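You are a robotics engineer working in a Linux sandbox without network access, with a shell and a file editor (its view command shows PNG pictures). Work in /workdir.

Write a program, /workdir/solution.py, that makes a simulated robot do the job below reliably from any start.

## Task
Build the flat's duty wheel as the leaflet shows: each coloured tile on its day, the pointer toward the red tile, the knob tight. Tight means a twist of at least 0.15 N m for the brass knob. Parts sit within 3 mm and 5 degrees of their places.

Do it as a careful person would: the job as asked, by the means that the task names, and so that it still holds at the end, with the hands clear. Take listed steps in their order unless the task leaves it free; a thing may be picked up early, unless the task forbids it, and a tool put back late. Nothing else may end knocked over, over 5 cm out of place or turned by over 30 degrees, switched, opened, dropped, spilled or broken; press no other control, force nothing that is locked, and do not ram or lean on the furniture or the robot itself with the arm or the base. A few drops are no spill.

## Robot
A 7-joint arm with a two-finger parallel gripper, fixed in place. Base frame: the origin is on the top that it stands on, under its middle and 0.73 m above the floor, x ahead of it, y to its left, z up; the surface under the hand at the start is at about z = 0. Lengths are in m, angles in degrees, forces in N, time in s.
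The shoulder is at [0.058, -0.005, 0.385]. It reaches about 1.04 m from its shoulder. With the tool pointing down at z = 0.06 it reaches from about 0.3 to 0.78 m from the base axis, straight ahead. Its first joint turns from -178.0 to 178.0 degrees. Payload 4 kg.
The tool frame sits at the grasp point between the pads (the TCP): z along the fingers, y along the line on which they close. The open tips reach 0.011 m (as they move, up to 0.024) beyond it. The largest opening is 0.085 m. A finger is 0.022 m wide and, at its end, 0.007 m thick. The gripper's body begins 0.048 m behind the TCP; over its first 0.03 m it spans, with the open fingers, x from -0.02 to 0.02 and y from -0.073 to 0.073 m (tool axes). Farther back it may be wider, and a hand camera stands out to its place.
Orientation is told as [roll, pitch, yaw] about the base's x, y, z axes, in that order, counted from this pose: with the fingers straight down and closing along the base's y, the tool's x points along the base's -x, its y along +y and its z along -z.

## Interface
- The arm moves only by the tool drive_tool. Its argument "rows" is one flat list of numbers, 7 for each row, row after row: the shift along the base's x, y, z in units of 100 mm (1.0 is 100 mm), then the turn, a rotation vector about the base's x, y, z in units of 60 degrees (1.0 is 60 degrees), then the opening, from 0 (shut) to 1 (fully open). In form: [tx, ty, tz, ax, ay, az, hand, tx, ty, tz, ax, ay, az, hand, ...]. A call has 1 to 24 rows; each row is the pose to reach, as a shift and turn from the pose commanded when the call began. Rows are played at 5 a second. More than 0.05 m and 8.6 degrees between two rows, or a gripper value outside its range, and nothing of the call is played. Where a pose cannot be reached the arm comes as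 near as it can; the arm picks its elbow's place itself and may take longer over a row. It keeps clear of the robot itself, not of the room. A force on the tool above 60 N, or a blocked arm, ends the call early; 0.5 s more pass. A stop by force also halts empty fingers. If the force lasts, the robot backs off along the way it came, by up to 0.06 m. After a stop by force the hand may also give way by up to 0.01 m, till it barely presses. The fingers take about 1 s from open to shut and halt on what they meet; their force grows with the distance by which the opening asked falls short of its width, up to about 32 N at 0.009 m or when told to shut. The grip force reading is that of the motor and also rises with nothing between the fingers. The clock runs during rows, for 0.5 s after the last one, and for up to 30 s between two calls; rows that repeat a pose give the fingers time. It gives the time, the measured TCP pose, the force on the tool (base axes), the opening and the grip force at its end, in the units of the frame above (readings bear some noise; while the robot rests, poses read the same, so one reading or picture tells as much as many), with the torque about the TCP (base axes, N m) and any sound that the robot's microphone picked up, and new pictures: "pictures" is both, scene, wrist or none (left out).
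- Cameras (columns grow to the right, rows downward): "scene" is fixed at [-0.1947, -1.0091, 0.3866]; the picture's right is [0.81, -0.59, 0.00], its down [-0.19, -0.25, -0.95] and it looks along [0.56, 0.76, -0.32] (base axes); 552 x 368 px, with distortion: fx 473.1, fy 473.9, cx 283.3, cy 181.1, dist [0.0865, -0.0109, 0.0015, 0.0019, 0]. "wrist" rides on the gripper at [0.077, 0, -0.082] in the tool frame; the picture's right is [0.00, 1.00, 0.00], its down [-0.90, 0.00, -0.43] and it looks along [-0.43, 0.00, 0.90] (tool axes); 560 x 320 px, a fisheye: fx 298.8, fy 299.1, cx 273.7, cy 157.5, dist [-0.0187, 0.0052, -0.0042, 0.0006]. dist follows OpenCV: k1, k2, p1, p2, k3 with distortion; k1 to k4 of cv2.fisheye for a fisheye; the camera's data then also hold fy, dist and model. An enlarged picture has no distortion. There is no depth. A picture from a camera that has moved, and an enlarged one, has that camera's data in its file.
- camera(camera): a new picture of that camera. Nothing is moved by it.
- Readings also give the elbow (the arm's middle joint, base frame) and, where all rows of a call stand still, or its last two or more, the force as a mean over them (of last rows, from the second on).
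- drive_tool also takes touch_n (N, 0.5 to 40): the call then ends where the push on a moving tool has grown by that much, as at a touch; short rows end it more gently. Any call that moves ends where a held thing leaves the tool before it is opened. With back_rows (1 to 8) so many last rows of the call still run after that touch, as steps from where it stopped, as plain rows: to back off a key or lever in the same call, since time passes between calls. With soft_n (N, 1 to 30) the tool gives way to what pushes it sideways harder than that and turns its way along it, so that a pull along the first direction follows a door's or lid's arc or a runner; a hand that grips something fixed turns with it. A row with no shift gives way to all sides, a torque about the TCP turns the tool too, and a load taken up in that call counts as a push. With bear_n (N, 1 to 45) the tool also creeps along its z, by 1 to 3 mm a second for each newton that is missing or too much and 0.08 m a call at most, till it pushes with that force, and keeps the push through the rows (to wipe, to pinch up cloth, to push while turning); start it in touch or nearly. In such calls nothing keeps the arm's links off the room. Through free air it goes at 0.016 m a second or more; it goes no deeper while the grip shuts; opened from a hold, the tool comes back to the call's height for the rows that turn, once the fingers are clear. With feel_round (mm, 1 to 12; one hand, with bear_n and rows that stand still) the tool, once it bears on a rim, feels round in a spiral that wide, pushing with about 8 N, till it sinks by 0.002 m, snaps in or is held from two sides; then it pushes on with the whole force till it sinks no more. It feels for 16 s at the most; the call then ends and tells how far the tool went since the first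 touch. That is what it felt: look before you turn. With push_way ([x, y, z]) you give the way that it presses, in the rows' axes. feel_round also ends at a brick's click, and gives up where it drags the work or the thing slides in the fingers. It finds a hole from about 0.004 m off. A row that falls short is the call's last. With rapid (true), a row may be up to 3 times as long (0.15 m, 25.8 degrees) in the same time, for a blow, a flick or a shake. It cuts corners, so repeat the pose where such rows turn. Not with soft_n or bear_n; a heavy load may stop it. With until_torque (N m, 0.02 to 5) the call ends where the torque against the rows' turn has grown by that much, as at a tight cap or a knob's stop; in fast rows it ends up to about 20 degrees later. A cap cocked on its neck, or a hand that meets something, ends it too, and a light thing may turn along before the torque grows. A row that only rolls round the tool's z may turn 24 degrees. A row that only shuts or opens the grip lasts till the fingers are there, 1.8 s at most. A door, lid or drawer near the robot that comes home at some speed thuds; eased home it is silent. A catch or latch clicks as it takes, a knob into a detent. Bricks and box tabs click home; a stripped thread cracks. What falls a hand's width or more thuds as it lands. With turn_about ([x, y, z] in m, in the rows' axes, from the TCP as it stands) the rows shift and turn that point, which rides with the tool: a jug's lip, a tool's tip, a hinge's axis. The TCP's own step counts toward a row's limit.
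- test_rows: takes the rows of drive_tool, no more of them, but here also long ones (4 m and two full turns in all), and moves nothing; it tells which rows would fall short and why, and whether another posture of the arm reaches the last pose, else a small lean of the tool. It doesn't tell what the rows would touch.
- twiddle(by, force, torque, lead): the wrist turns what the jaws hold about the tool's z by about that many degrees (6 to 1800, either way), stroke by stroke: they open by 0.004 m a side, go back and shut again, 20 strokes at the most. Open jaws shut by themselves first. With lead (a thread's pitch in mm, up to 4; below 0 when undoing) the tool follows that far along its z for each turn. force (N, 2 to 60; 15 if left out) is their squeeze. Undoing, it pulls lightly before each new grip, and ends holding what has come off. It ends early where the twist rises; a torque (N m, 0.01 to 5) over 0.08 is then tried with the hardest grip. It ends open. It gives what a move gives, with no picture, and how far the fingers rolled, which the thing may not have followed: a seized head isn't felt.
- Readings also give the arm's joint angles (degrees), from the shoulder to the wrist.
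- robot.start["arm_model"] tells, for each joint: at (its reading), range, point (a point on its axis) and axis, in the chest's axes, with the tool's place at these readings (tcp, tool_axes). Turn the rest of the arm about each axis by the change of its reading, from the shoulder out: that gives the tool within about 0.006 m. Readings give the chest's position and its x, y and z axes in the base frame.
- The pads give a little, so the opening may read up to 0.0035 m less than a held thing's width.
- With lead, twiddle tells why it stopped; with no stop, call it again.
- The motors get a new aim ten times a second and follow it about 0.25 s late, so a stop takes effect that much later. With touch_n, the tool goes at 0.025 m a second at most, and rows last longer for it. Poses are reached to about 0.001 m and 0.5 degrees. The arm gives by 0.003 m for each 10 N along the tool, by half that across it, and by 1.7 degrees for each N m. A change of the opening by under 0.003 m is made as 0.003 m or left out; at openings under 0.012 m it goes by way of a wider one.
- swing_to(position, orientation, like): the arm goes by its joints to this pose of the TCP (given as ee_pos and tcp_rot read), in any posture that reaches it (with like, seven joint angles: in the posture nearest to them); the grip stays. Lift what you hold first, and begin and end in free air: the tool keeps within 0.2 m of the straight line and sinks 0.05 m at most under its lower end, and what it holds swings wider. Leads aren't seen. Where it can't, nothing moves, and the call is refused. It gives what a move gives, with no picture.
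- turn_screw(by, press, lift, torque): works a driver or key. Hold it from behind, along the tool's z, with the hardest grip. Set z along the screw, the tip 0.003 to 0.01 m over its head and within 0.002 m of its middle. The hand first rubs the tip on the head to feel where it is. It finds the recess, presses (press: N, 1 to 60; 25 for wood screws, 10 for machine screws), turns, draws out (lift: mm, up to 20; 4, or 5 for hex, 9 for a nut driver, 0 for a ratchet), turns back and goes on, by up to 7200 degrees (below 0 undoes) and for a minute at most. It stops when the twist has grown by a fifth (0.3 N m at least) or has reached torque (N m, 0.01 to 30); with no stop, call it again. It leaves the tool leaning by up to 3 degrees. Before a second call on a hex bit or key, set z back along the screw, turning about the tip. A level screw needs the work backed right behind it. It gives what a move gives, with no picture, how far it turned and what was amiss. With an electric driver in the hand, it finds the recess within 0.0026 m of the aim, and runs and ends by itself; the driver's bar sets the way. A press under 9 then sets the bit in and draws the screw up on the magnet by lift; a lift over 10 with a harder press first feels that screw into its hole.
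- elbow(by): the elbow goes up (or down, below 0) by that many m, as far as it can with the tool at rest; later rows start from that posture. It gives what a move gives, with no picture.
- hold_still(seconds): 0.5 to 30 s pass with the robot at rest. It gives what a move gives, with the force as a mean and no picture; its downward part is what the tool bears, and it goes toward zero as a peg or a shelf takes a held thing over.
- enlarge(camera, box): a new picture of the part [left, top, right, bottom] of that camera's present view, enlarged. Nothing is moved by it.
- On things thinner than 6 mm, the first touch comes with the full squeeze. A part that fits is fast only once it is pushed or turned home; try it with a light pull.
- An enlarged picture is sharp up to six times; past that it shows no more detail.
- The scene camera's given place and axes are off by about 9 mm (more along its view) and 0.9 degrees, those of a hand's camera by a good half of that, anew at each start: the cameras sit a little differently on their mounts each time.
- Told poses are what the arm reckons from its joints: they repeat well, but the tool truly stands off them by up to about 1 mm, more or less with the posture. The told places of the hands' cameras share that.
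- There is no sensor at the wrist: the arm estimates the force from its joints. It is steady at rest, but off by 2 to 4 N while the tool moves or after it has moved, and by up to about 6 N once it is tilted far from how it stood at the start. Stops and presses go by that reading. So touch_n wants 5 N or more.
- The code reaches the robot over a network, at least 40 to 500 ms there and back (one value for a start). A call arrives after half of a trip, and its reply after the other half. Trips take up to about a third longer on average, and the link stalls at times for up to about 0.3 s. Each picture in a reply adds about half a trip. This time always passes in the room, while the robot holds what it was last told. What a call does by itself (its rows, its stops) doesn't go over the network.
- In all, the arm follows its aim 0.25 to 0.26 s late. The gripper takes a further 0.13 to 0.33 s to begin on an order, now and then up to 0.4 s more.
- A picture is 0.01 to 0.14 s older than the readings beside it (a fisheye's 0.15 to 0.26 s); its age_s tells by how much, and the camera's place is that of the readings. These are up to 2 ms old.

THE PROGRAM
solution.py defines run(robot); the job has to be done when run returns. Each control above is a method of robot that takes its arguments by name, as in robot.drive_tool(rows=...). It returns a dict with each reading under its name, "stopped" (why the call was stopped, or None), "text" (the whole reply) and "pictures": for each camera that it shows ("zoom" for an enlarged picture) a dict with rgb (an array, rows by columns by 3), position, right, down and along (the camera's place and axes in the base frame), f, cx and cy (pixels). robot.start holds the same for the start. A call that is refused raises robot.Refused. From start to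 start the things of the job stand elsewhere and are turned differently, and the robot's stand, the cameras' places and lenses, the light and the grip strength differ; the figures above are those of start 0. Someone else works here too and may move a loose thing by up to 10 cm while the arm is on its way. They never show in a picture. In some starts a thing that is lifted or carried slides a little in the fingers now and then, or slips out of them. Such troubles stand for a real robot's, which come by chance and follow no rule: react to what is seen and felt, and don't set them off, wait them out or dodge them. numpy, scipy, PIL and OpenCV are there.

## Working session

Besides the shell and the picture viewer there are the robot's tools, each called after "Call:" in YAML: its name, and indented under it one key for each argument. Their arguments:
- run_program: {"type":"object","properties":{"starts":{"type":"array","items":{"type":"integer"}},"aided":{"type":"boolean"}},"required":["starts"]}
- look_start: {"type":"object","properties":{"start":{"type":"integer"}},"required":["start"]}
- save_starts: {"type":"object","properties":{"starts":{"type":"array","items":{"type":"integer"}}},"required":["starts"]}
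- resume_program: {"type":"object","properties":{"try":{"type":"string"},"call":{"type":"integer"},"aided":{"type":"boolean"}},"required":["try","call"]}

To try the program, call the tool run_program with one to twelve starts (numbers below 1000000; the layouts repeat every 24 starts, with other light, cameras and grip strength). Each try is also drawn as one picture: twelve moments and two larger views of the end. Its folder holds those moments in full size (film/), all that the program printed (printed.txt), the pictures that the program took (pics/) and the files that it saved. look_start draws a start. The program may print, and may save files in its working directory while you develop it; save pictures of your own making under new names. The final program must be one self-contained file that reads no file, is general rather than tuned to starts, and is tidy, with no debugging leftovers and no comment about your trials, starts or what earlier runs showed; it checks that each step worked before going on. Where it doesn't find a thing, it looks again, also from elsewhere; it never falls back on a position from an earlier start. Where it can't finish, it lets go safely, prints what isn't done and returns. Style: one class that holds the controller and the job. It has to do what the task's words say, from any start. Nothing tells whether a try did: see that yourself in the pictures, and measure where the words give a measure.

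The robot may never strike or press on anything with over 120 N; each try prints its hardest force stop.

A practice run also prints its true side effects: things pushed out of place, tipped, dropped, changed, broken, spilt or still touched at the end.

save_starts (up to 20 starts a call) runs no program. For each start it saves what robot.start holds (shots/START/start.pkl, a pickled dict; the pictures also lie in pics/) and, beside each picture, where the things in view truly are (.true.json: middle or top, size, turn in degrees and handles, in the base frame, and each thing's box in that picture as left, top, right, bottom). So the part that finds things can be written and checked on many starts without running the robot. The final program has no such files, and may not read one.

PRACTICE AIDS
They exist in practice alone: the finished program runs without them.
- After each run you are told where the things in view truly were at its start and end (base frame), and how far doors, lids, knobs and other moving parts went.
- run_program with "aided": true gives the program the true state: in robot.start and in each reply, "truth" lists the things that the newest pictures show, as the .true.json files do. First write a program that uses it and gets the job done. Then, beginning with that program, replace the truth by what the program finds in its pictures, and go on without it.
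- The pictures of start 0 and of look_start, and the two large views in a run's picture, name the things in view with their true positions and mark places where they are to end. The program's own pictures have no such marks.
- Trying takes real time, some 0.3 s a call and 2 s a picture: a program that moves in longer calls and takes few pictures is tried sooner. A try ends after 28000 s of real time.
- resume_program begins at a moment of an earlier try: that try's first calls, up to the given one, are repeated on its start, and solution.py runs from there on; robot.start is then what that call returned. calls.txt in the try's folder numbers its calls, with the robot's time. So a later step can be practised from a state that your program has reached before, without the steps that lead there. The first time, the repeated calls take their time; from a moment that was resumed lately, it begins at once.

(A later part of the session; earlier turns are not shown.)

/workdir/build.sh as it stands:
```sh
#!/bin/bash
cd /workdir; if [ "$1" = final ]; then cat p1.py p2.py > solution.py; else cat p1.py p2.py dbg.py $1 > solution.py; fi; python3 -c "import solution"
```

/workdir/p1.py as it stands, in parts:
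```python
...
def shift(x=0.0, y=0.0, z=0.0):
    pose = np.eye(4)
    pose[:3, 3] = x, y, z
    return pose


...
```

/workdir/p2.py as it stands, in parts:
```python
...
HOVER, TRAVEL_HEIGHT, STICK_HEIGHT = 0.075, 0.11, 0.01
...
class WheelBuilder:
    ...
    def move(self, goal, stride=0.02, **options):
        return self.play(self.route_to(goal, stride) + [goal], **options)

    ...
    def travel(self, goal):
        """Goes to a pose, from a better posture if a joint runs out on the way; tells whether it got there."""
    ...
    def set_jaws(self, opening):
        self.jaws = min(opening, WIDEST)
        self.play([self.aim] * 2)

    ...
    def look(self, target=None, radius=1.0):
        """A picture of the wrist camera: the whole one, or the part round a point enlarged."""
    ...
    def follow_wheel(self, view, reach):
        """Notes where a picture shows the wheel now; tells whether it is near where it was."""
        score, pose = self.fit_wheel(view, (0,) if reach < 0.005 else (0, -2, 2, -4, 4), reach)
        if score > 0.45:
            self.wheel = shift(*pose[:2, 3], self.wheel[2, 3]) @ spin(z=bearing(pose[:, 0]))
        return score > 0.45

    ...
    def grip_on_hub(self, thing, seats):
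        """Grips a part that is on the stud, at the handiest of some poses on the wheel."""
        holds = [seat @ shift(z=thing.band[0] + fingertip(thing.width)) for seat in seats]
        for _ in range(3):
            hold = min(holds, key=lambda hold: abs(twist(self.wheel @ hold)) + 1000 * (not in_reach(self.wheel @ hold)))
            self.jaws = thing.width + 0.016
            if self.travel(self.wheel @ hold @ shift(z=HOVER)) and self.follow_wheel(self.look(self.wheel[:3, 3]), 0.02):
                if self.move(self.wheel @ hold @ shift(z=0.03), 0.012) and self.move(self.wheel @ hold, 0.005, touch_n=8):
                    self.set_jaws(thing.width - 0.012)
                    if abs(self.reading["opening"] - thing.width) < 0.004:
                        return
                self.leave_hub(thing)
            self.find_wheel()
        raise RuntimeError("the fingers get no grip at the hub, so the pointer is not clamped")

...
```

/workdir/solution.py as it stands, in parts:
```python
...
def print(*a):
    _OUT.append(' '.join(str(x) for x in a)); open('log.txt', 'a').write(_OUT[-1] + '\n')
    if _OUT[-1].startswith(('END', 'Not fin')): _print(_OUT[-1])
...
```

```bash
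cd /workdir && cat p1.py
```

```text
"""Builds the duty wheel: seven tiles on their days, then collar, pointer and knob.

Things are found by fitting their edges to pictures of the wrist camera, whose mounting is
first calibrated on the wheel. Poses are 4 x 4 matrices in the base frame; m, degrees and N.
"""
from functools import lru_cache
from itertools import product
from types import SimpleNamespace

import cv2
import numpy as np
from scipy.optimize import least_squares
from scipy.spatial.transform import Rotation

# ---------------------------------------------------------------- poses and solids


def shift(x=0.0, y=0.0, z=0.0):
    pose = np.eye(4)
    pose[:3, 3] = x, y, z
    return pose


def spin(x=0.0, y=0.0, z=0.0):
    """The turn by a rotation vector in degrees."""
    pose = np.eye(4)
    pose[:3, :3] = cv2.Rodrigues(np.radians(np.array([x, y, z], float)))[0]
    return pose


def nudge(step):
    """The pose of six numbers: a shift and a rotation vector."""
    return shift(*step[:3]) @ spin(*step[3:])


def inverse(pose):
    return np.linalg.inv(pose)


def place(pose, points):
    return np.asarray(points) @ pose[:3, :3].T + pose[:3, 3]


def rotation_vector(pose):
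    return Rotation.from_matrix(pose[:3, :3]).as_rotvec(degrees=True)


def numbers(pose):
    return np.r_[pose[:3, 3], rotation_vector(pose)]


def apart(a, b):
    """The distance and the angle between two poses."""
    return np.linalg.norm(a[:3, 3] - b[:3, 3]), np.linalg.norm(rotation_vector(inverse(a) @ b))


def close(a, b, distance, angle):
    return bool(np.all(np.less(apart(a, b), (distance, angle))))


def wrap(angle):
    return (angle + 180) % 360 - 180


def bearing(vector):
    return np.degrees(np.arctan2(vector[1], vector[0]))


def slant(pose):
    """The angle between a pose's z and straight up."""
    return np.degrees(np.arccos(np.clip(pose[2, 2], -1, 1)))


def tipped(angle, toward):
    """The turn that tips straight up by an angle toward a bearing."""
    return spin(z=toward) @ spin(y=angle) @ spin(z=-toward)


def turned(pose, turn):
    """A pose turned on the spot about the base's axes."""
    result = pose.copy()
    result[:3, :3] = turn[:3, :3] @ pose[:3, :3]
    return result


def level(pose):
    """A pose tipped upright by the shortest way."""
    return turned(pose, tipped(-slant(pose), bearing(pose[:2, 2])))


def arc(radius, count, first=0.0, last=None, centre=(0.0, 0.0)):
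    angles = np.radians(np.linspace(first, 360 if last is None else last, count, endpoint=last is not None))
    return np.c_[np.cos(angles), np.sin(angles)] * radius + centre


def prism(outline, low, high):
    """A convex solid over an anticlockwise outline: the points p with normals @ p <= limits."""
    outline = np.array(outline, float)
    sides = np.roll(outline, -1, 0) - outline
    outward = np.c_[sides[:, 1], -sides[:, 0]] / np.linalg.norm(sides, axis=1)[:, None]
    normals = np.vstack([np.c_[outward, np.zeros(len(sides))], [[0, 0, 1], [0, 0, -1]]])
    limits = np.r_[(outward * outline).sum(1), high, -low]
    return SimpleNamespace(outline=outline, low=low, high=high, normals=normals, limits=limits)


def block(xs, ys, zs):
    (x0, x1), (y0, y1) = sorted(xs), sorted(ys)
    return prism([(x0, y0), (x1, y0), (x1, y1), (x0, y1)], min(zs), max(zs))


def trace(line, z, spacing, closed=True):
    """Evenly spread points along a level polygon, each with its direction: rows of six."""
    line = np.vstack([line, line[:1]]) if closed else np.array(line)
    steps = np.diff(line, axis=0)
    lengths = np.linalg.norm(steps, axis=1)
    ends = np.cumsum(lengths)
    count = max(8, int(ends[-1] / spacing))
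    along = (np.arange(count) + 0.5) * ends[-1] / count
    side = np.searchsorted(ends, along)
    ways = steps[side] / lengths[side, None]
    points = line[side + 1] - ways * (ends[side] - along)[:, None]
    return np.c_[points, np.full(count, z), ways, np.zeros(count)]


def shell(solid, spacing):
    """Points all over a solid's sides."""
    ring = np.vstack([trace(solid.outline, 0, spacing)[:, :2], solid.outline])
    heights = np.linspace(solid.low, solid.high, int((solid.high - solid.low) / spacing) + 2)
    return np.vstack([np.c_[ring, np.full(len(ring), z)] for z in heights])


def gap(points, pose, solid):
    """How far the nearest of some points stays out of a solid (below 0: inside it)."""
    return (place(inverse(pose), points) @ solid.normals.T - solid.limits).max(1).min()


def hidden(points, eye, pose, solid):
    """Which points a solid hides from an eye."""
    back = inverse(pose)
    points = place(back, points)
    rays = place(back, eye) - points
    rays /= np.linalg.norm(rays, axis=1)[:, None]
    room, rate = solid.limits - points @ solid.normals.T, rays @ solid.normals.T
    reach = room / np.where(abs(rate) < 1e-9, 1e-9, rate)
    enters = np.where(rate <= -1e-9, reach, 0).max(1).clip(0)
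    leaves = np.where(rate > -1e-9, reach, np.inf).min(1)
    return leaves - enters > 0.001


def shape(solids, holes=(), spacing=0.003, **facts):
    """A thing of stacked prisms with holes right through; the last prism is its top."""
    top = solids[-1]
    lines = [trace(s.outline, z, spacing) for s in solids for z in (s.low, s.high)]
    lines += [trace(hole, z, spacing / 2) for hole in holes for z in (0.0, top.high)]
    ring = trace(top.outline, top.high, 0.005)[:, :3]
    middle = np.r_[(top.outline.max(0) + top.outline.min(0)) / 2, top.high / 2]
    centre = ring.mean(0)
    return SimpleNamespace(solids=solids, edges=np.vstack(lines), spacing=spacing, height=top.high, middle=middle,
                           radius=np.linalg.norm(ring - middle, axis=1).max(),
                           face=np.vstack([centre + (ring - centre) * part for part in (0.5, 0.85)]), **facts)


# ---------------------------------------------------------------- the kit

# A part's origin is under the place where it is gripped, and the jaws close along its y; band is
# how low the fingertips go on it and where the middle of their hold is; doubt is the least tilt
# that one picture of it tells for sure; tilts are those at which it may come to lie.
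# A tile's y points away from the stud; the pointer's x is its tip; the wheel's x is Monday.
TILE_RADIUS, POINTER_HOLE = 0.070, -0.006
TILE = shape([prism(np.vstack([[(-0.0202, -0.026), (0.0202, -0.026)],
                               arc(0.096, 9, 64.85, 115.15, (0, -TILE_RADIUS))]), 0, 0.015)],
             [arc(0.0036, 16, centre=(x, -0.004)) for x in (-0.018, 0.018)],
             width=0.052, band=(0.003, 0.009), doubt=2.5, round=False, tilts=(0, 15, 30))
COLLAR = shape([prism(arc(0.020, 36), 0, 0.018)], [arc(0.0065, 24)],
               width=0.040, band=(0.003, 0.012), doubt=2.5, round=True, tilts=(0, 15, 30, 45, 60, 90))
POINTER = shape([prism([(-0.0294, -0.0138), (0.0215, -0.0138), (0.0513, 0), (0.0215, 0.0138), (-0.0294, 0.0138)],
                       0, 0.010)], [arc(0.00475, 20, centre=(POINTER_HOLE, 0))],
                width=0.028, band=(0.002, 0.007), doubt=6.5, round=False, tilts=(0, 15, 30))
KNOB = shape([prism(arc(0.011, 24), 0, 0.012), prism(arc(0.0156, 36), 0.012, 0.0247)], spacing=0.002,
             width=0.032, band=(0.009, 0.019), doubt=5, round=True, tilts=(0, 15, 30, 45, 68, 90, 180))

WHEEL_RADIUS, WHEEL_HEIGHT, MAT_HEIGHT, PIN_HEIGHT, STUD_HEIGHT = 0.120, 0.018, 0.008, 0.0125, 0.039
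DISC = prism(arc(WHEEL_RADIUS, 96), -WHEEL_HEIGHT, 0)
HANGER = prism([(0.118, -0.0195), (0.140, -0.017), (0.147, -0.010), (0.147, 0.010), (0.140, 0.017), (0.118, 0.0195)],
               -WHEEL_HEIGHT, -0.004)
STUD, PIN = prism(arc(0.004, 8), 0, STUD_HEIGHT), prism(arc(0.003, 6), -PIN_HEIGHT, 0)
MAT = block((-0.165, 0.165), (-0.42, 0.42), (-1, -WHEEL_HEIGHT))
LEAFLET = prism([(0, 0), (0.2, 0), (0.132, 0.265)], -0.21, 0.21)

# The leaflet's steps in their order: the tiles go clockwise from Monday, which is at the hanger.
COLOURS = ("red", "blue", "white", "green", "orange", "purple", "yellow")
HUES = dict(red=3, orange=22, yellow=53, green=115, blue=219, purple=285)
SHAPES = {**{colour: TILE for colour in COLOURS}, "collar": COLLAR, "pointer": POINTER, "knob": KNOB}
SEATS = {**{colour: spin(z=-day * 360 / 7) @ shift(x=TILE_RADIUS) @ spin(z=-90) for day, colour in enumerate(COLOURS)},
         "collar": shift(), "pointer": shift(-POINTER_HOLE, 0, COLLAR.height),
         "knob": shift(z=COLLAR.height + POINTER.height)}
PINS = {colour: place(SEATS[colour], [(x, -0.004, PIN_HEIGHT) for x in (-0.018, 0.018)]) for colour in COLOURS}


def wheel_shape(tiles=()):
    """The wheel's edges while these tiles are on it."""
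    lines = [trace(DISC.outline, z, 0.006) for z in (DISC.low, DISC.high)]
    lines += [trace(HANGER.outline, HANGER.high, 0.004, closed=False), trace(arc(0.003, 16), STUD_HEIGHT, 0.001)]
    for colour in COLOURS:
        if colour in tiles:
            top = TILE.edges[TILE.edges[:, 2] > 0][::3]
            lines.append(np.c_[place(SEATS[colour], top[:, :3]), top[:, 3:] @ SEATS[colour][:3, :3].T])
        else:
            lines += [trace(arc(0.0017, 16, centre=pin[:2]), PIN_HEIGHT, 0.002) for pin in PINS[colour]]
    return SimpleNamespace(solids=[DISC], edges=np.vstack(lines), spacing=0.006, height=0.0, middle=np.zeros(3),
                           radius=0.15)


# ---------------------------------------------------------------- pictures


def make_view(picture, mount):
    """A picture with its camera; mount is how the camera truly stands off its told pose."""
    told = shift(*picture["position"])
    told[:3, :3] = Rotation.from_matrix(np.c_[picture["right"], picture["down"], picture["along"]]).as_matrix()
    return SimpleNamespace(rgb=np.asarray(picture["rgb"], np.float32), told=told, pose=told @ mount, blockers=[],
                           focal=np.array([picture["f"], picture.get("fy", picture["f"])]),
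                           centre=np.array([picture["cx"], picture["cy"]]),
                           fisheye=picture["dist"] if picture.get("model") == "fisheye" else None)


def project(view, points):
    seen = place(inverse(view.pose), points)
    if view.fisheye is None:
        return seen[..., :2] / np.maximum(seen[..., 2:], 1e-3) * view.focal + view.centre
    off = np.maximum(np.linalg.norm(seen[..., :2], axis=-1, keepdims=True), 1e-9)
    angle = np.arctan2(off, seen[..., 2:])
    bent = angle * np.polyval([*view.fisheye[::-1], 1], np.minimum(angle, 1.3) ** 2)
    return seen[..., :2] / off * bent * view.focal + view.centre


def rays(view, pixels):
    """The directions, in the base frame, of pixels of a view without distortion."""
    flat = (pixels - view.centre) / view.focal
    return np.concatenate([flat, np.ones(flat.shape[:-1] + (1,))], -1) @ view.pose[:3, :3].T


def at_height(view, pixel, z):
    eye, ray = view.pose[:3, 3], rays(view, np.asarray(pixel, float))
    return eye + ray * (z - eye[2]) / ray[2]


def within(view, pixels, border=2):
    return ((pixels >= border) & (pixels < np.array(view.rgb.shape[1::-1]) - 1 - border)).all(-1)


def sample(image, pixels):
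    grid = np.asarray(pixels, np.float32).reshape(-1, pixels.shape[-2], 2)
    values = cv2.remap(image, grid, None, cv2.INTER_LINEAR, borderMode=cv2.BORDER_REPLICATE)
    return values.reshape(pixels.shape[:-1] + image.shape[2:])


def reframe(view, target, half, scale, overhead=False):
    """The square round a point at so many m a pixel: seen straight on, or as a plan at its height."""
    eye = view.pose[:3, 3]
    way = target - eye
    off = np.degrees(np.arctan2(np.hypot(way[0], way[1]), -way[2]))
    pose = shift(*eye) @ tipped(0 if overhead else -off, bearing(way)) @ spin(x=180)
    depth = way @ pose[:3, 2]
    size = 2 * int(half / scale) + 1
    new = SimpleNamespace(pose=pose, focal=np.full(2, depth / scale), centre=np.zeros(2), fisheye=None,
                          blockers=view.blockers)
    new.centre = size // 2 - project(new, target)
    pixels = project(view, eye + rays(new, np.dstack(np.meshgrid(np.arange(size), np.arange(size)))))
    shrink = view.focal[0] * scale / np.linalg.norm(way)
    new.rgb = sample(cv2.GaussianBlur(view.rgb, (0, 0), max(0.3, 0.4 * shrink)), pixels)
    new.known = cv2.erode(within(view, pixels).astype(np.float32), np.ones((3, 3)))
    return new


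def contrasts(view):
    """For each pixel the tensor (xx, xy, yy) of how fast brightness and colour change there."""
    if not hasattr(view, "tensor"):
        tones = np.log(cv2.GaussianBlur(view.rgb, (0, 0), 0.8) + 12)
        tones = cv2.transform(tones, np.array([[0.33, 0.33, 0.33], [1.5, -1.5, 0], [0.75, 0.75, -1.5]]))
        gx, gy = (cv2.Sobel(tones, cv2.CV_32F, dx, 1 - dx, scale=1 / 8) for dx in (1, 0))
        view.tensor = np.dstack([(gx * gx).sum(2), (gx * gy).sum(2), (gy * gy).sum(2)])
    return view.tensor


def saturated(contrast):
    return contrast ** 2 / (contrast ** 2 + 0.025 ** 2)


def edge_field(view, blur):
    """For each pixel of a reframed view its edge: the normal at twice its angle, as long as it is clear."""
    xx, xy, yy = np.moveaxis(contrasts(view), 2, 0)
    strength = np.sqrt(np.hypot(xx - yy, 2 * xy))
    crest = strength / (cv2.dilate(strength, np.ones((3, 3))) + 1e-6)
    field = np.dstack([xx - yy, 2 * xy]) * (view.known * saturated(strength) * crest ** 2 / (xx + yy + 1e-9))[..., None]
    return cv2.GaussianBlur(field, (0, 0), blur)


def visible_edges(view, thing, pose, outline=True):
    """The edge points of a thing that a view shows: in its frame, as pixels, and their normals."""
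    eye = view.pose[:3, 3]
    own_eye = place(inverse(pose), eye)
    edges = [thing.edges]
    for solid in thing.solids if outline else ():
        facing = (solid.normals @ own_eye > solid.limits)[:-2]
        edges += [[[*corner, z, 0, 0, 1]] for corner in solid.outline[facing != np.roll(facing, 1)]
                  for z in np.arange(solid.low + 0.002, solid.high - 0.001, thing.spacing)]
    edges = np.vstack(edges)
    points = place(pose, edges[:, :3])
    pixels = project(view, points)
    ways = project(view, points + edges[:, 3:] @ pose[:3, :3].T * 1e-4) - pixels
    lengths = np.linalg.norm(ways, axis=1)
    shown = within(view, pixels) & (lengths > 0.25 * lengths.max())
    for where, solid in [(pose, solid) for solid in thing.solids] + view.blockers:
        shown[shown] = ~hidden(points[shown], eye, where, solid)
    return edges[shown, :3], pixels[shown], ways[shown, ::-1] * [1, -1] / lengths[shown, None]


def match(field, pixels, normals):
    """How well edge points match an edge field at each shift, and the shift of the first score."""
    corner = pixels.min(0).astype(int)
    cells = np.round(pixels - corner).astype(int)
    template = np.zeros((*(cells.max(0)[::-1] + 1), 2), np.float32)
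    doubled = np.c_[normals[:, 0] ** 2 - normals[:, 1] ** 2, 2 * normals[:, 0] * normals[:, 1]]
    np.add.at(template, (cells[:, 1], cells[:, 0]), doubled / len(cells))
    return cv2.matchTemplate(field, template, cv2.TM_CCORR), -corner


def nearby_edges(view, pixels, normals, reach):
    """Along each normal, the offsets and the clearness of the picture's four best edges."""
    steps = np.arange(-np.ceil(reach) - 1, np.ceil(reach) + 1.1, 0.5)
    line = pixels[:, None] + steps[:, None] * normals[:, None]
    sideways = normals[:, None, ::-1] * [1.5, -1.5]
    xx, xy, yy = np.moveaxis(sum(sample(contrasts(view), line + k * sideways) for k in (-1, 0, 1)) / 3, 2, 0)
    nx, ny = normals[:, :1], normals[:, 1:]
    across = xx * nx * nx + 2 * xy * nx * ny + yy * ny * ny
    profile = np.sqrt(np.maximum(across - 2 * (xx + yy - across), 0))
    before, here, after = profile[:, :-4], profile[:, 2:-2], profile[:, 4:]
    peaks = np.where((here > profile[:, 1:-3]) & (here >= profile[:, 3:-1]), here, 0)
    offsets = steps[2:-2] + np.clip((after - before) / (2 * (2 * here - before - after) + 1e-9), -0.5, 0.5)
    best = np.argsort(-peaks, 1)[:, :4]
    peaks = np.take_along_axis(peaks, best, 1)
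    return np.take_along_axis(offsets, best, 1), saturated(peaks) * np.sqrt(peaks / (peaks[:, :1] + 1e-9))


def refine(view, thing, pose, freedom, reach=0.002):
    """Draws a pose onto the picture's edges; gives the share of its edges found there, and the pose.

    freedom: how far it may go along and about the thing's own axes, as six standard deviations.
    """
    start, freedom = pose, np.array(freedom, float)
    per_metre = view.focal[0] / np.linalg.norm(place(pose, thing.middle) - view.pose[:3, 3])
    finest = max(0.9, 0.0003 * per_metre)
    probes = np.array([1e-4, 1e-4, 1e-4, 0.1, 0.1, 0.1])
    score = 0.0
    for spread in np.geomspace(max(reach * per_metre, finest), finest, 4):
        points, pixels, normals = visible_edges(view, thing, pose)
        if len(points) < 20:
            return 0.0, pose
        offsets, clearness = nearby_edges(view, pixels, normals, 2.5 * spread)

        def moved(trial):
            return ((project(view, place(trial, points)) - pixels) * normals).sum(1)

        slopes = np.array([moved(pose @ nudge(probe)) for probe in np.diag(probes)]).T / probes * freedom
        for _ in range(5):
            errors = offsets - moved(pose)[:, None]
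            likeness = clearness * np.exp(-0.5 * (errors / spread) ** 2)
            weights = likeness / (likeness.sum(1, keepdims=True) + 0.15) / spread ** 2
            gone = numbers(inverse(start) @ pose) / freedom
            step = np.linalg.solve(slopes.T * weights.sum(1) @ slopes + np.eye(6),
                                   slopes.T @ (weights * errors).sum(1) - gone)
            pose = pose @ nudge(step * freedom)
        score = likeness.max(1).mean()
    return score, pose


def locate(view, thing, guesses, reach, freedom, tries=4, bias=0.004, colour=None):
    """The best fit of a thing near some guessed poses, which are first slid over the picture.

    bias: what each degree of tilt from the first guess costs a fit.
    colour: a part's name; the guesses are then slid only to where the picture has its colour.
    """
    def merit(score, pose):
        return score - bias * min(25, slant(inverse(guesses[0]) @ pose))

    scale = thing.radius / (50 if reach < 0.05 else 22)
    patch = reframe(view, place(guesses[0], thing.middle), 1.3 * thing.radius + reach, scale)
    field, slid = edge_field(patch, 1.0), []
    allowed = np.hypot(*np.indices(field.shape[:2]) - len(field) // 2) * scale <= reach
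    if colour:
        allowed &= cv2.GaussianBlur(np.float32(has_colour(colour, patch.rgb)), (0, 0), 6) > 0.35
    for guess in guesses:
        _, pixels, normals = visible_edges(patch, thing, guess)
        if len(pixels) >= 20:
            scores, first = match(field, pixels, normals)
            middle = place(guess, thing.middle)
            first = first + project(patch, middle)
            scores *= np.roll(allowed, -np.round(first).astype(int), (1, 0))[:scores.shape[0], :scores.shape[1]]
            _, score, _, best = cv2.minMaxLoc(scores)
            if score > 0:
                pose = shift(*at_height(patch, first + best, middle[2]) - middle) @ guess
                slid.append((merit(score, pose), first + best, pose))
    if not slid:
        return 0.0, guesses[0]
    merits, spots, poses = map(np.array, zip(*slid))
    # Each better guess at the same spot costs a little, so that other spots get their try too.
    rivals = ((np.linalg.norm(spots[:, None] - spots, axis=2) < 12) & (merits[:, None] < merits)).sum(1)
    chosen = poses[np.argsort(0.03 * rivals - merits)[:tries]]
    return max((refine(view, thing, pose, freedom, 2 * scale) for pose in chosen), key=lambda fit: merit(*fit))


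def scan(view, thing, centre, half, scale, yaws, count):
    """The poses, best first, at which the outline of an upright thing at the centre's height may be seen."""
    top = np.r_[centre[:2], centre[2] + thing.height]
    plan = reframe(view, top, half, scale, overhead=True)
    field = edge_field(plan, 0.8)
    edges = thing.edges[abs(thing.edges[:, 2] - thing.height) < 1e-6]
    best, best_yaw = np.zeros((2, *field.shape[:2]), np.float32)
    for yaw in yaws:
        pose = shift(*centre) @ spin(z=yaw)
        ways = edges[:, 3:] @ pose[:3, :3].T
        scores, first = match(field, project(plan, place(pose, edges[:, :3])), ways[:, 1::-1])
        column, row = first + len(field) // 2
        window = np.s_[row:row + scores.shape[0], column:column + scores.shape[1]]
        best_yaw[window][scores > best[window]] = yaw
        best[window] = np.maximum(best[window], scores)
    found = []
    for _ in range(count):
        _, score, _, pixel = cv2.minMaxLoc(best)
        spot = at_height(plan, pixel, top[2])
        found.append((score, shift(spot[0], spot[1], centre[2]) @ spin(z=best_yaw[pixel[::-1]])))
        cv2.circle(best, pixel, int(0.6 * thing.radius / scale), 0, -1)
    return found


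def solve_mount(sights, marks, guess):
    """From views and their pixels of a level thing's marks: the pixels missed, the camera's mount, the thing's pose."""
    spread = np.array([0.008] * 3 + [0.7] * 3 + [0.05, 0.05, 0.0007, 0.1, 0.1, 5])

    def misses(values):
        points = place(guess @ nudge(values[6:]), marks)
        for view, _ in sights:
            view.pose = view.told @ nudge(values[:6])
        return np.ravel([project(view, points) - pixels for view, pixels in sights])

    fit = least_squares(lambda scaled: np.r_[misses(scaled * spread) * 2 / np.sqrt(len(marks)), scaled], np.zeros(12))
    values = fit.x * spread
    return np.sqrt(np.mean(misses(values) ** 2)), nudge(values[:6]), guess @ nudge(values[6:])


def has_colour(name, rgb):
    """Which pixels have the colour of a part."""
    hue, saturation, value = np.moveaxis(cv2.cvtColor(np.float32(rgb / 255), cv2.COLOR_RGB2HSV), 2, 0)
    if name == "collar":
        return (8 < hue) & (hue < 28) & (saturation > 0.12) & (value < 0.75)
    if name == "knob":
        return (15 < hue) & (hue < 60) & (saturation > 0.45)
    if name == "pointer":
        return (saturation < 0.35) & (value < 0.65)
    # The lamps give white a warm tint.
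    white = abs(saturation * np.exp(1j * np.radians(hue - 38)) - 0.07) < 0.165
    if name == "white":
        return white
    return ~white & (abs(wrap(hue - HUES[name])) <= np.min([abs(wrap(hue - other)) for other in HUES.values()], 0))


def name_of(view, thing, pose):
    """The name of a part of this shape and of the colour seen there, or None if the kit has none."""
    points = thing.face if slant(pose) < 45 else (thing.face + thing.middle) / 2
    rgb = np.median(sample(view.rgb, project(view, place(pose, points))), 0)[None, None]
    return next((name for name in SHAPES if SHAPES[name] is thing and has_colour(name, rgb).all()), None)


def find_leaflet(view, guess):
    """How clearly, and at which pose near a guess, the border of the leaflet's white sheet is seen."""
    paper = cv2.GaussianBlur(view.rgb.min(2), (0, 0), 1)
    slope = LEAFLET.outline[2] / np.linalg.norm(LEAFLET.outline[2])

    def border(inset):
        spots = [(inset, across) for across in np.linspace(-0.2, 0.2, 15)]
        spots += [(up, side * (LEAFLET.high - inset)) for up in np.linspace(0.01, 0.2, 8) for side in (1, -1)]
        return np.array([(up * slope[0], across, up * slope[1]) for up, across in spots])

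    steps = np.arange(-0.25, 0.25, 0.008)
    grid, fits = np.array(list(product(steps, steps, [0])))[:, None], []
    for yaw in range(-40, 41, 2):
        pose = guess @ spin(z=yaw)
        inner, outer = (sample(paper, project(view, place(pose, border(inset)) + grid)) for inset in (0.008, -0.008))
        scores = np.tanh((inner - outer) / 60).mean(1)
        fits.append((scores.max(), shift(*grid[scores.argmax(), 0]) @ pose @ spin(x=90)))
    return max(fits, key=lambda fit: fit[0])
```

```bash
cd /workdir && python3 - <<'EOF'
s=open('p2.py').read()
old=s[s.index("            self.jaws = thing.width + 0.016\n            if self.travel(self.wheel @ hold @ shift(z=HOVER)) and self.follow_wheel"):s.index("                    self.set_jaws(thing.width - 0.012)\n")]
new='''            self.jaws = thing.width + 0.016
            hovering = self.travel(self.wheel @ hold @ shift(z=HOVER))
            if hovering and self.follow_wheel(self.look(self.wheel[:3, 3]), 0.02):
                hand = self.wheel @ hold
                if self.move(hand @ shift(z=0.03), 0.012) and self.move(hand, 0.005, touch_n=8):
'''
s=s.replace(old,new)
open('p2.py','w').write(s)
EOF
sed -n 676,698p p2.py; awk 'length>120{print FILENAME": "FNR": "length}' p1.py p2.py
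cp p1.py p1_v6.py; cp p2.py p2_v6.py; ./build.sh final; cp solution.py solution_v6.py; wc -l solution.py; grep -n "open(\|import\|print(" solution.py
python3 -m pyflakes solution.py 2>&1 | head
python3 - <<'EOF'
import re,ast
src=open('/workdir/solution.py').read()
t=ast.parse(src)
names=set()
for n in ast.walk(t):
    if isinstance(n,(ast.FunctionDef,ast.ClassDef)): names.add(n.name)
for n in t.body:
    if isinstance(n,ast.Assign):
        for x in ast.walk(n.targets[0]):
            if isinstance(x,ast.Name): names.add(x.id)
for n in sorted(names):
    if len(re.findall(r'\b'+n+r'\b',src))<2: print('unused',n)
EOF
```

```text
    # ------------------------------------------------------------ clamping the pointer

    def grip_on_hub(self, thing, seats):
        """Grips a part that is on the stud, at the handiest of some poses on the wheel."""
        holds = [seat @ shift(z=thing.band[0] + fingertip(thing.width)) for seat in seats]
        for _ in range(3):
            hold = min(holds, key=lambda hold: abs(twist(self.wheel @ hold)) + 1000 * (not in_reach(self.wheel @ hold)))
            self.jaws = thing.width + 0.016
            hovering = self.travel(self.wheel @ hold @ shift(z=HOVER))
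            if hovering and self.follow_wheel(self.look(self.wheel[:3, 3]), 0.02):
                hand = self.wheel @ hold
                if self.move(hand @ shift(z=0.03), 0.012) and self.move(hand, 0.005, touch_n=8):
                    self.set_jaws(thing.width - 0.012)
                    if abs(self.reading["opening"] - thing.width) < 0.004:
                        return
                self.leave_hub(thing)
            self.find_wheel()
        raise RuntimeError("the fingers get no grip at the hub, so the pointer is not clamped")

    def leave_hub(self, thing):
        self.set_jaws(thing.width + 0.016)
        self.back_off()
1286 solution.py
6:from functools import lru_cache
7:from itertools import product
8:from types import SimpleNamespace
10:import cv2
11:import numpy as np
12:from scipy.optimize import least_squares
13:from scipy.spatial.transform import Rotation
1279:            print(f"Not finished: {trouble}. Parts still to be fitted: {', '.join(left) or 'none'}.")
python3.13: No module named pyflakes
unused __init__
```

Call:
run_program:
  starts: [112,113,114,115,116,117,118,119,120,121,122,123]

```text
start 112: the program ran to its end; ended at 600 s after 267 calls; force stops 0; side effects: none; picture: runs/041_start112/film.png
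truly, at the start (base frame, m): red duty tile middle [0.415, -0.483, 0.016], turned 121.0 degrees; blue duty tile middle [0.285, 0.055, 0.016], turned -102.0 degrees; white duty tile middle [0.272, -0.566, 0.016], turned 114.0 degrees; green duty tile middle [0.436, -0.059, 0.016], turned 5.0 degrees; orange duty tile middle [0.401, 0.029, 0.016], turned 22.0 degrees; purple duty tile middle [0.297, -0.454, 0.016], turned -151.0 degrees; yellow duty tile middle [0.285, -0.075, 0.016], turned -87.0 degrees; wooden collar middle [0.185, -0.075, 0.017], turned -90.0 degrees; black pointer middle [0.195, -0.592, 0.023], turned -180.0 degrees; brass knob middle [0.185, 0.035, 0.021], turned -90.0 degrees; duty wheel base middle [0.309, -0.275, 0.037], turned -90.0 degrees; grey craft mat middle [0.295, -0.275, 0.009], turned -90.0 degrees; duty wheel leaflet middle [0.619, -0.205, 0.133], turned -94.0 degrees
truly, at the end (base frame, m): red duty tile middle [0.364, -0.276, 0.034], turned -90.0 degrees; blue duty tile middle [0.338, -0.33, 0.034], turned -142.0 degrees; white duty tile middle [0.279, -0.344, 0.034], turned 167.0 degrees; green duty tile middle [0.232, -0.306, 0.034], turned 116.0 degrees; orange duty tile middle [0.232, -0.246, 0.034], turned 65.0 degrees; purple duty tile middle [0.279, -0.208, 0.034], turned 13.0 degrees; yellow duty tile middle [0.338, -0.222, 0.034], turned -39.0 degrees; wooden collar middle [0.295, -0.276, 0.035], turned -109.0 degrees; black pointer middle [0.311, -0.276, 0.049], turned -90.0 degrees; brass knob middle [0.295, -0.276, 0.067], turned -150.0 degrees; duty wheel base middle [0.308, -0.276, 0.037], turned -90.0 degrees; grey craft mat middle [0.295, -0.275, 0.009], turned -90.0 degrees; duty wheel leaflet middle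 [0.619, -0.205, 0.133], turned -94.0 degrees

start 113: the program ran to its end; ended at 567 s after 239 calls; force stops 0; side effects: none; picture: runs/041_start113/film.png
truly, at the start (base frame, m): red duty tile middle [0.405, -0.524, 0.016], turned 179.0 degrees; blue duty tile middle [0.374, -0.05, 0.016], turned -175.0 degrees; white duty tile middle [0.349, -0.709, 0.016], turned -76.0 degrees; green duty tile middle [0.396, -0.14, 0.016], turned 42.0 degrees; orange duty tile middle [0.399, 0.048, 0.016], turned -177.0 degrees; purple duty tile middle [0.285, -0.525, 0.016], turned -99.0 degrees; yellow duty tile middle [0.285, -0.125, 0.016], turned -87.0 degrees; wooden collar middle [0.121, -0.439, 0.014], turned -22.0 degrees; black pointer middle [0.195, -0.642, 0.023], turned -180.0 degrees; brass knob middle [0.185, -0.015, 0.021], turned -90.0 degrees; duty wheel base middle [0.309, -0.325, 0.037], turned -90.0 degrees; grey craft mat middle [0.295, -0.325, 0.009], turned -90.0 degrees
truly, at the end (base frame, m): red duty tile middle [0.365, -0.326, 0.034], turned -90.0 degrees; blue duty tile middle [0.339, -0.381, 0.034], turned -141.0 degrees; white duty tile middle [0.28, -0.394, 0.034], turned 167.0 degrees; green duty tile middle [0.233, -0.357, 0.034], turned 117.0 degrees; orange duty tile middle [0.232, -0.296, 0.034], turned 65.0 degrees; purple duty tile middle [0.28, -0.258, 0.034], turned 14.0 degrees; yellow duty tile middle [0.339, -0.271, 0.034], turned -38.0 degrees; wooden collar middle [0.296, -0.326, 0.035], turned -68.0 degrees; black pointer middle [0.312, -0.326, 0.049], turned -89.0 degrees; brass knob middle [0.296, -0.326, 0.067], turned -132.0 degrees; duty wheel base middle [0.309, -0.326, 0.037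], turned -90.0 degrees; grey craft mat middle [0.295, -0.325, 0.009], turned -90.0 degrees; duty wheel leaflet middle [0.624, -0.277, 0.133], turned -77.0 degrees

start 114: the program ran to its end; ended at 827 s after 433 calls; force stops 0; side effects: none; picture: runs/041_start114/film.png
truly, at the start (base frame, m): red duty tile middle [0.397, -0.529, 0.016], turned 109.0 degrees; blue duty tile middle [0.304, -0.017, 0.016], turned -68.0 degrees; white duty tile middle [0.273, -0.666, 0.016], turned 1.0 degrees; green duty tile middle [0.38, -0.125, 0.016], turned -76.0 degrees; orange duty tile middle [0.42, 0.033, 0.016], turned 40.0 degrees; purple duty tile middle [0.285, -0.525, 0.016], turned -99.0 degrees; yellow duty tile middle [0.285, -0.125, 0.016], turned -87.0 degrees; wooden collar middle [0.185, -0.125, 0.017], turned -90.0 degrees; black pointer middle [0.195, -0.642, 0.023], turned -180.0 degrees; brass knob middle [0.185, -0.015, 0.021], turned -90.0 degrees; duty wheel leaflet middle [0.635, -0.299, 0.133], turned -105.0 degrees; duty wheel base middle [0.309, -0.325, 0.037], turned -90.0 degrees; grey craft mat middle [0.295, -0.325, 0.009], turned -90.0 degrees
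truly, at the end (base frame, m): red duty tile middle [0.368, -0.325, 0.034], turned -91.0 degrees; blue duty tile middle [0.341, -0.378, 0.034], turned -142.0 degrees; white duty tile middle [0.282, -0.391, 0.034], turned 167.0 degrees; green duty tile middle [0.235, -0.353, 0.034], turned 115.0 degrees; orange duty tile middle [0.236, -0.292, 0.034], turned 64.0 degrees; purple duty tile middle [0.283, -0.255, 0.034], turned 13.0 degrees; yellow duty tile middle [0.343, -0.27, 0.034], turned -40.0 degrees; wooden collar middle [0.298, -0.324, 0.035], turned -104.0 degrees; black pointer middle [0.315, -0.324, 0.049], turned -91.0 degrees; brass knob middle [0.298, -0.323, 0.067], turned -126.0 degrees; duty wheel base middle [0.312, -0.324, 0.037], turned -91.0 degrees; grey craft mat middle [0.296, -0.325, 0.009], turned -90.0 degrees; duty wheel leaflet middle [0.635, -0.299, 0.133], turned -105.0 degrees
Not finished: the knob does not get tight. Parts still to be fitted: none.

start 115: the program ran to its end; ended at 618 s after 230 calls; force stops 0; side effects: none; picture: runs/041_start115/film.png
truly, at the start (base frame, m): red duty tile middle [0.411, -0.527, 0.016], turned -101.0 degrees; blue duty tile middle [0.285, 0.005, 0.016], turned -102.0 degrees; white duty tile middle [0.265, -0.662, 0.016], turned 115.0 degrees; green duty tile middle [0.376, -0.108, 0.016], turned -70.0 degrees; orange duty tile middle [0.417, 0.078, 0.016], turned -44.0 degrees; purple duty tile middle [0.285, -0.525, 0.016], turned -99.0 degrees; yellow duty tile middle [0.285, -0.125, 0.016], turned -87.0 degrees; wooden collar middle [0.185, -0.125, 0.017], turned -90.0 degrees; black pointer middle [0.195, -0.642, 0.023], turned -180.0 degrees; brass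 knob middle [0.185, -0.015, 0.021], turned -90.0 degrees; duty wheel base middle [0.309, -0.325, 0.037], turned -90.0 degrees; grey craft mat middle [0.295, -0.325, 0.009], turned -90.0 degrees
truly, at the end (base frame, m): red duty tile middle [0.365, -0.325, 0.034], turned -90.0 degrees; blue duty tile middle [0.338, -0.38, 0.034], turned -142.0 degrees; white duty tile middle [0.279, -0.393, 0.034], turned 167.0 degrees; green duty tile middle [0.232, -0.355, 0.034], turned 115.0 degrees; orange duty tile middle [0.232, -0.295, 0.034], turned 64.0 degrees; purple duty tile middle [0.279, -0.257, 0.034], turned 13.0 degrees; yellow duty tile middle [0.339, -0.271, 0.034], turned -39.0 degrees; wooden collar middle [0.296, -0.325, 0.035], turned -113.0 degrees; black pointer middle [0.313, -0.325, 0.049], turned -91.0 degrees; brass knob middle [0.295, -0.325, 0.067], turned -139.0 degrees; duty wheel base middle [0.309, -0.325, 0.037], turned -90.0 degrees; grey craft mat middle [0.295, -0.325, 0.009], turned -90.0 degrees; duty wheel leaflet middle [0.607, -0.3, 0.133], turned -96.0 degrees

start 116: the program ran to its end; ended at 816 s after 307 calls; force stops 0; side effects: none; picture: runs/041_start116/film.png
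truly, at the start (base frame, m): red duty tile middle [0.396, -0.466, 0.016], turned 29.0 degrees; blue duty tile middle [0.29, 0.15, 0.014], turned 7.0 degrees; white duty tile middle [0.267, -0.704, 0.014], turned 68.0 degrees; green duty tile middle [0.446, -0.077, 0.016], turned 86.0 degrees; orange duty tile middle [0.437, 0.131, 0.016], turned 22.0 degrees; purple duty tile middle [0.285, -0.475, 0.016], turned -99.0 degrees; yellow duty tile middle [0.335, -0.082, 0.016], turned 122.0 degrees; wooden collar middle [0.092, -0.157, 0.009], turned -66.0 degrees; black pointer middle [0.195, -0.592, 0.023], turned -180.0 degrees; brass knob middle [0.185, 0.035, 0.021], turned -90.0 degrees; duty wheel leaflet middle [0.613, -0.327, 0.133], turned -95.0 degrees; duty wheel base middle [0.309, -0.275, 0.037], turned -90.0 degrees
truly, at the end (base frame, m): red duty tile middle [0.365, -0.276, 0.034], turned -90.0 degrees; blue duty tile middle [0.339, -0.33, 0.034], turned -142.0 degrees; white duty tile middle [0.28, -0.344, 0.034], turned 167.0 degrees; green duty tile middle [0.232, -0.305, 0.034], turned 116.0 degrees; orange duty tile middle [0.233, -0.245, 0.034], turned 64.0 degrees; purple duty tile middle [0.28, -0.207, 0.034], turned 13.0 degrees; yellow duty tile middle [0.339, -0.221, 0.034], turned -39.0 degrees; wooden collar middle [0.296, -0.276, 0.035], turned -24.0 degrees; black pointer middle [0.313, -0.276, 0.049], turned -90.0 degrees; brass knob middle [0.295, -0.275, 0.067], turned -153.0 degrees; duty wheel base middle [0.309, -0.276, 0.037], turned -90.0 degrees; grey craft mat middle [0.295, -0.275, 0.009], turned -90.0 degrees; duty wheel leaflet middle [0.613, -0.327, 0.133], turned -95.0 degrees

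start 117: the program ran to its end; ended at 574 s after 222 calls; force stops 0; side effects: none; picture: runs/041_start117/film.png
truly, at the start (base frame, m): red duty tile middle [0.436, -0.455, 0.016], turned -78.0 degrees; blue duty tile middle [0.285, 0.144, 0.016], turned -155.0 degrees; white duty tile middle [0.268, -0.595, 0.016], turned 124.0 degrees; green duty tile middle [0.427, -0.087, 0.016], turned -123.0 degrees; orange duty tile middle [0.435, 0.076, 0.016], turned -144.0 degrees; purple duty tile middle [0.285, -0.475, 0.016], turned -99.0 degrees; yellow duty tile middle [0.285, -0.075, 0.016], turned -87.0 degrees; wooden collar middle [0.105, -0.358, 0.009], turned 175.0 degrees; black pointer middle [0.195, -0.592, 0.023], turned -180.0 degrees; brass knob middle [0.185, 0.035, 0.021], turned -90.0 degrees; duty wheel base middle [0.309, -0.275, 0.037], turned -90.0 degrees; grey craft mat middle [0.295, -0.275, 0.009], turned -90.0 degrees
truly, at the end (base frame, m): red duty tile middle [0.365, -0.275, 0.034], turned -90.0 degrees; blue duty tile middle [0.339, -0.33, 0.034], turned -141.0 degrees; white duty tile middle [0.28, -0.344, 0.034], turned 167.0 degrees; green duty tile middle [0.232, -0.306, 0.034], turned 116.0 degrees; orange duty tile middle [0.232, -0.245, 0.034], turned 64.0 degrees; purple duty tile middle [0.28, -0.207, 0.034], turned 13.0 degrees; yellow duty tile middle [0.339, -0.221, 0.034], turned -38.0 degrees; wooden collar middle [0.295, -0.276, 0.035], turned 142.0 degrees; black pointer middle [0.312, -0.275, 0.049], turned -91.0 degrees; brass knob middle [0.295, -0.275, 0.067], turned -147.0 degrees; duty wheel base middle [0.309, -0.275, 0.037], turned -90.0 degrees; grey craft mat middle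 [0.295, -0.275, 0.009], turned -90.0 degrees; duty wheel leaflet middle [0.642, -0.209, 0.133], turned -89.0 degrees

start 118: the program ran to its end; ended at 580 s after 229 calls; force stops 0; side effects: none; picture: runs/041_start118/film.png
truly, at the start (base frame, m): red duty tile middle [0.422, -0.511, 0.016], turned 145.0 degrees; blue duty tile middle [0.307, -0.024, 0.016], turned 176.0 degrees; white duty tile middle [0.355, -0.625, 0.016], turned -130.0 degrees; green duty tile middle [0.46, -0.132, 0.016], turned 90.0 degrees; orange duty tile middle [0.379, 0.056, 0.016], turned 164.0 degrees; purple duty tile middle [0.307, -0.499, 0.016], turned -175.0 degrees; yellow duty tile middle [0.285, -0.125, 0.016], turned -87.0 degrees; wooden collar middle [0.11, -0.361, 0.009], turned -1.0 degrees; black pointer middle [0.195, -0.642, 0.023], turned -180.0 degrees; brass knob middle [0.185, -0.015, 0.021], turned -90.0 degrees; duty wheel base middle [0.309, -0.325, 0.037], turned -90.0 degrees; grey craft mat middle [0.295, -0.325, 0.009], turned -90.0 degrees; duty wheel leaflet middle [0.616, -0.443, 0.133], turned -89.0 degrees
truly, at the end (base frame, m): red duty tile middle [0.365, -0.325, 0.034], turned -90.0 degrees; blue duty tile middle [0.339, -0.38, 0.034], turned -141.0 degrees; white duty tile middle [0.28, -0.394, 0.034], turned 167.0 degrees; green duty tile middle [0.233, -0.356, 0.034], turned 115.0 degrees; orange duty tile middle [0.233, -0.295, 0.034], turned 64.0 degrees; purple duty tile middle [0.281, -0.257, 0.034], turned 13.0 degrees; yellow duty tile middle [0.34, -0.271, 0.034], turned -39.0 degrees; wooden collar middle [0.296, -0.326, 0.035], turned -51.0 degrees; black pointer middle [0.313, -0.325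, 0.049], turned -91.0 degrees; brass knob middle [0.296, -0.325, 0.067], turned -137.0 degrees; duty wheel base middle [0.309, -0.325, 0.037], turned -90.0 degrees; grey craft mat middle [0.295, -0.325, 0.009], turned -90.0 degrees; duty wheel leaflet middle [0.616, -0.443, 0.133], turned -89.0 degrees
truly, parts that move: pizza box lid flap turns from 90 (shut) to 0 (open) degrees: 0 at the start, 0 to 0 on the way, 0 at the end

start 119: the program ran to its end; ended at 762 s after 338 calls; force stops 0; side effects: none; picture: runs/041_start119/film.png
truly, at the start (base frame, m): red duty tile middle [0.413, -0.493, 0.016], turned 129.0 degrees; blue duty tile middle [0.285, 0.022, 0.016], turned -165.0 degrees; white duty tile middle [0.276, -0.612, 0.016], turned -40.0 degrees; green duty tile middle [0.427, -0.07, 0.016], turned 155.0 degrees; orange duty tile middle [0.424, 0.055, 0.016], turned -65.0 degrees; purple duty tile middle [0.301, -0.473, 0.016], turned -21.0 degrees; yellow duty tile middle [0.285, -0.075, 0.016], turned -87.0 degrees; wooden collar middle [0.185, -0.075, 0.017], turned -90.0 degrees; black pointer middle [0.195, -0.592, 0.023], turned -180.0 degrees; brass knob middle [0.185, 0.035, 0.021], turned -90.0 degrees; duty wheel base middle [0.309, -0.275, 0.037], turned -90.0 degrees; grey craft mat middle [0.295, -0.275, 0.009], turned -90.0 degrees; duty wheel leaflet middle [0.628, -0.224, 0.133], turned -85.0 degrees
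truly, at the end (base frame, m): red duty tile middle [0.366, -0.276, 0.034], turned -89.0 degrees; blue duty tile middle [0.34, -0.331, 0.034], turned -141.0 degrees; white duty tile middle [0.281, -0.345, 0.034], turned 168.0 degrees; green duty tile middle [0.233, -0.308, 0.034], turned 116.0 degrees; orange duty tile middle [0.232, -0.247, 0.034], turned 65.0 degrees; purple duty tile middle [0.279, -0.209, 0.034], turned 13.0 degrees; yellow duty tile middle [0.339, -0.222, 0.034], turned -38.0 degrees; wooden collar middle [0.296, -0.277, 0.035], turned -111.0 degrees; black pointer middle [0.312, -0.278, 0.049], turned -91.0 degrees; brass knob middle [0.295, -0.277, 0.067], turned -91.0 degrees; duty wheel base middle [0.309, -0.277, 0.037], turned -89.0 degrees; grey craft mat middle [0.295, -0.275, 0.009], turned -90.0 degrees; duty wheel leaflet middle [0.628, -0.224, 0.133], turned -85.0 degrees

start 120: the program ran to its end; ended at 572 s after 258 calls; force stops 0; side effects: none; picture: runs/041_start120/film.png
truly, at the start (base frame, m): red duty tile middle [0.38, -0.525, 0.016], turned -82.0 degrees; blue duty tile middle [0.285, 0.005, 0.016], turned -102.0 degrees; white duty tile middle [0.321, -0.65, 0.016], turned -12.0 degrees; green duty tile middle [0.38, -0.125, 0.016], turned -76.0 degrees; orange duty tile middle [0.433, 0.019, 0.016], turned 123.0 degrees; purple duty tile middle [0.285, -0.525, 0.016], turned -99.0 degrees; yellow duty tile middle [0.285, -0.125, 0.016], turned -87.0 degrees; wooden collar middle [0.059, -0.312, 0.009], turned -150.0 degrees; black pointer middle [0.195, -0.642, 0.023], turned -180.0 degrees; brass knob middle [0.185, -0.015, 0.021], turned -90.0 degrees; duty wheel base middle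 [0.309, -0.325, 0.037], turned -90.0 degrees; grey craft mat middle [0.295, -0.325, 0.009], turned -90.0 degrees
truly, at the end (base frame, m): red duty tile middle [0.365, -0.326, 0.034], turned -90.0 degrees; blue duty tile middle [0.338, -0.381, 0.034], turned -142.0 degrees; white duty tile middle [0.279, -0.394, 0.034], turned 167.0 degrees; green duty tile middle [0.232, -0.356, 0.034], turned 116.0 degrees; orange duty tile middle [0.232, -0.295, 0.034], turned 64.0 degrees; purple duty tile middle [0.28, -0.258, 0.034], turned 13.0 degrees; yellow duty tile middle [0.339, -0.272, 0.034], turned -39.0 degrees; wooden collar middle [0.295, -0.326, 0.035], turned -112.0 degrees; black pointer middle [0.312, -0.326, 0.049], turned -91.0 degrees; brass knob middle [0.294, -0.326, 0.067], turned -132.0 degrees; duty wheel base middle [0.308, -0.326, 0.037], turned -90.0 degrees; grey craft mat middle [0.295, -0.325, 0.009], turned -90.0 degrees; duty wheel leaflet middle [0.604, -0.382, 0.133], turned -82.0 degrees

start 121: the program ran to its end; ended at 568 s after 228 calls; force stops 0; side effects: none; picture: runs/041_start121/film.png
truly, at the start (base frame, m): red duty tile middle [0.43, -0.535, 0.016], turned 144.0 degrees; blue duty tile middle [0.294, -0.027, 0.016], turned 17.0 degrees; white duty tile middle [0.325, -0.658, 0.016], turned 41.0 degrees; green duty tile middle [0.402, -0.127, 0.016], turned 180.0 degrees; orange duty tile middle [0.407, 0.028, 0.016], turned -87.0 degrees; purple duty tile middle [0.285, -0.525, 0.016], turned -99.0 degrees; yellow duty tile middle [0.285, -0.125, 0.016], turned -87.0 degrees; wooden collar middle [0.185, -0.125, 0.017], turned -90.0 degrees; black pointer middle [0.195, -0.642,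 0.023], turned -180.0 degrees; brass knob middle [0.185, -0.015, 0.021], turned -90.0 degrees; duty wheel base middle [0.309, -0.325, 0.037], turned -90.0 degrees; grey craft mat middle [0.295, -0.325, 0.009], turned -90.0 degrees
truly, at the end (base frame, m): red duty tile middle [0.365, -0.326, 0.034], turned -90.0 degrees; blue duty tile middle [0.339, -0.38, 0.034], turned -142.0 degrees; white duty tile middle [0.279, -0.393, 0.034], turned 167.0 degrees; green duty tile middle [0.232, -0.355, 0.034], turned 115.0 degrees; orange duty tile middle [0.233, -0.295, 0.034], turned 63.0 degrees; purple duty tile middle [0.28, -0.257, 0.034], turned 13.0 degrees; yellow duty tile middle [0.339, -0.271, 0.034], turned -39.0 degrees; wooden collar middle [0.295, -0.325, 0.035], turned -96.0 degrees; black pointer middle [0.312, -0.326, 0.049], turned -91.0 degrees; brass knob middle [0.295, -0.325, 0.067], turned -140.0 degrees; duty wheel base middle [0.309, -0.325, 0.037], turned -90.0 degrees; grey craft mat middle [0.295, -0.325, 0.009], turned -90.0 degrees; duty wheel leaflet middle [0.637, -0.411, 0.133], turned -85.0 degrees

start 122: the program ran to its end; ended at 533 s after 233 calls; force stops 0; side effects: none; picture: runs/041_start122/film.png
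truly, at the start (base frame, m): red duty tile middle [0.398, -0.527, 0.016], turned -15.0 degrees; blue duty tile middle [0.285, 0.005, 0.016], turned -102.0 degrees; white duty tile middle [0.318, -0.637, 0.016], turned -117.0 degrees; green duty tile middle [0.402, -0.137, 0.016], turned 65.0 degrees; orange duty tile middle [0.415, 0.026, 0.016], turned 154.0 degrees; purple duty tile middle [0.285, -0.525, 0.016], turned -99.0 degrees; yellow duty tile middle [0.285, -0.125, 0.016], turned -87.0 degrees; wooden collar middle [0.185, -0.125, 0.017], turned -90.0 degrees; black pointer middle [0.195, -0.642, 0.023], turned -180.0 degrees; brass knob middle [0.185, -0.015, 0.021], turned -90.0 degrees
truly, at the end (base frame, m): red duty tile middle [0.366, -0.325, 0.034], turned -90.0 degrees; blue duty tile middle [0.339, -0.38, 0.034], turned -141.0 degrees; white duty tile middle [0.281, -0.393, 0.034], turned 167.0 degrees; green duty tile middle [0.233, -0.355, 0.034], turned 116.0 degrees; orange duty tile middle [0.233, -0.295, 0.034], turned 65.0 degrees; purple duty tile middle [0.281, -0.257, 0.034], turned 13.0 degrees; yellow duty tile middle [0.339, -0.271, 0.034], turned -39.0 degrees; wooden collar middle [0.296, -0.326, 0.035], turned -103.0 degrees; black pointer middle [0.312, -0.325, 0.049], turned -90.0 degrees; brass knob middle [0.296, -0.325, 0.067], turned -136.0 degrees; duty wheel base middle [0.309, -0.325, 0.037], turned -90.0 degrees; grey craft mat middle [0.295, -0.325, 0.009], turned -90.0 degrees; duty wheel leaflet middle [0.635, -0.387, 0.133], turned -96.0 degrees

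start 123: the program ran to its end; ended at 591 s after 239 calls; force stops 0; side effects: none; picture: runs/041_start123/film.png
truly, at the start (base frame, m): red duty tile middle [0.412, -0.539, 0.016], turned -102.0 degrees; blue duty tile middle [0.303, 0.053, 0.016], turned -107.0 degrees; white duty tile middle [0.376, -0.746, 0.016], turned -27.0 degrees; green duty tile middle [0.417, -0.12, 0.016], turned -94.0 degrees; orange duty tile middle [0.457, 0.029, 0.016], turned 19.0 degrees; purple duty tile middle [0.285, -0.525, 0.016], turned -99.0 degrees; yellow duty tile middle [0.285, -0.125, 0.016], turned -87.0 degrees; wooden collar middle [0.114, -0.412, 0.013], turned 85.0 degrees; black pointer middle [0.195, -0.642, 0.023], turned -180.0 degrees; brass knob middle [0.185, -0.015, 0.021], turned -90.0 degrees; duty wheel base middle [0.309, -0.325, 0.037], turned -90.0 degrees; grey craft mat middle [0.295, -0.325, 0.009], turned -90.0 degrees
truly, at the end (base frame, m): red duty tile middle [0.365, -0.325, 0.034], turned -90.0 degrees; blue duty tile middle [0.339, -0.38, 0.034], turned -142.0 degrees; white duty tile middle [0.28, -0.393, 0.034], turned 167.0 degrees; green duty tile middle [0.233, -0.355, 0.034], turned 116.0 degrees; orange duty tile middle [0.233, -0.295, 0.034], turned 65.0 degrees; purple duty tile middle [0.28, -0.257, 0.034], turned 13.0 degrees; yellow duty tile middle [0.339, -0.271, 0.034], turned -39.0 degrees; wooden collar middle [0.295, -0.325, 0.035], turned 52.0 degrees; black pointer middle [0.313, -0.326, 0.049], turned -90.0 degrees; brass knob middle [0.296, -0.325, 0.067], turned -137.0 degrees; duty wheel base middle [0.309, -0.325, 0.037], turned -90.0 degrees; grey craft mat middle [0.295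, -0.325, 0.009], turned -90.0 degrees; duty wheel leaflet middle [0.624, -0.357, 0.133], turned -76.0 degrees
```

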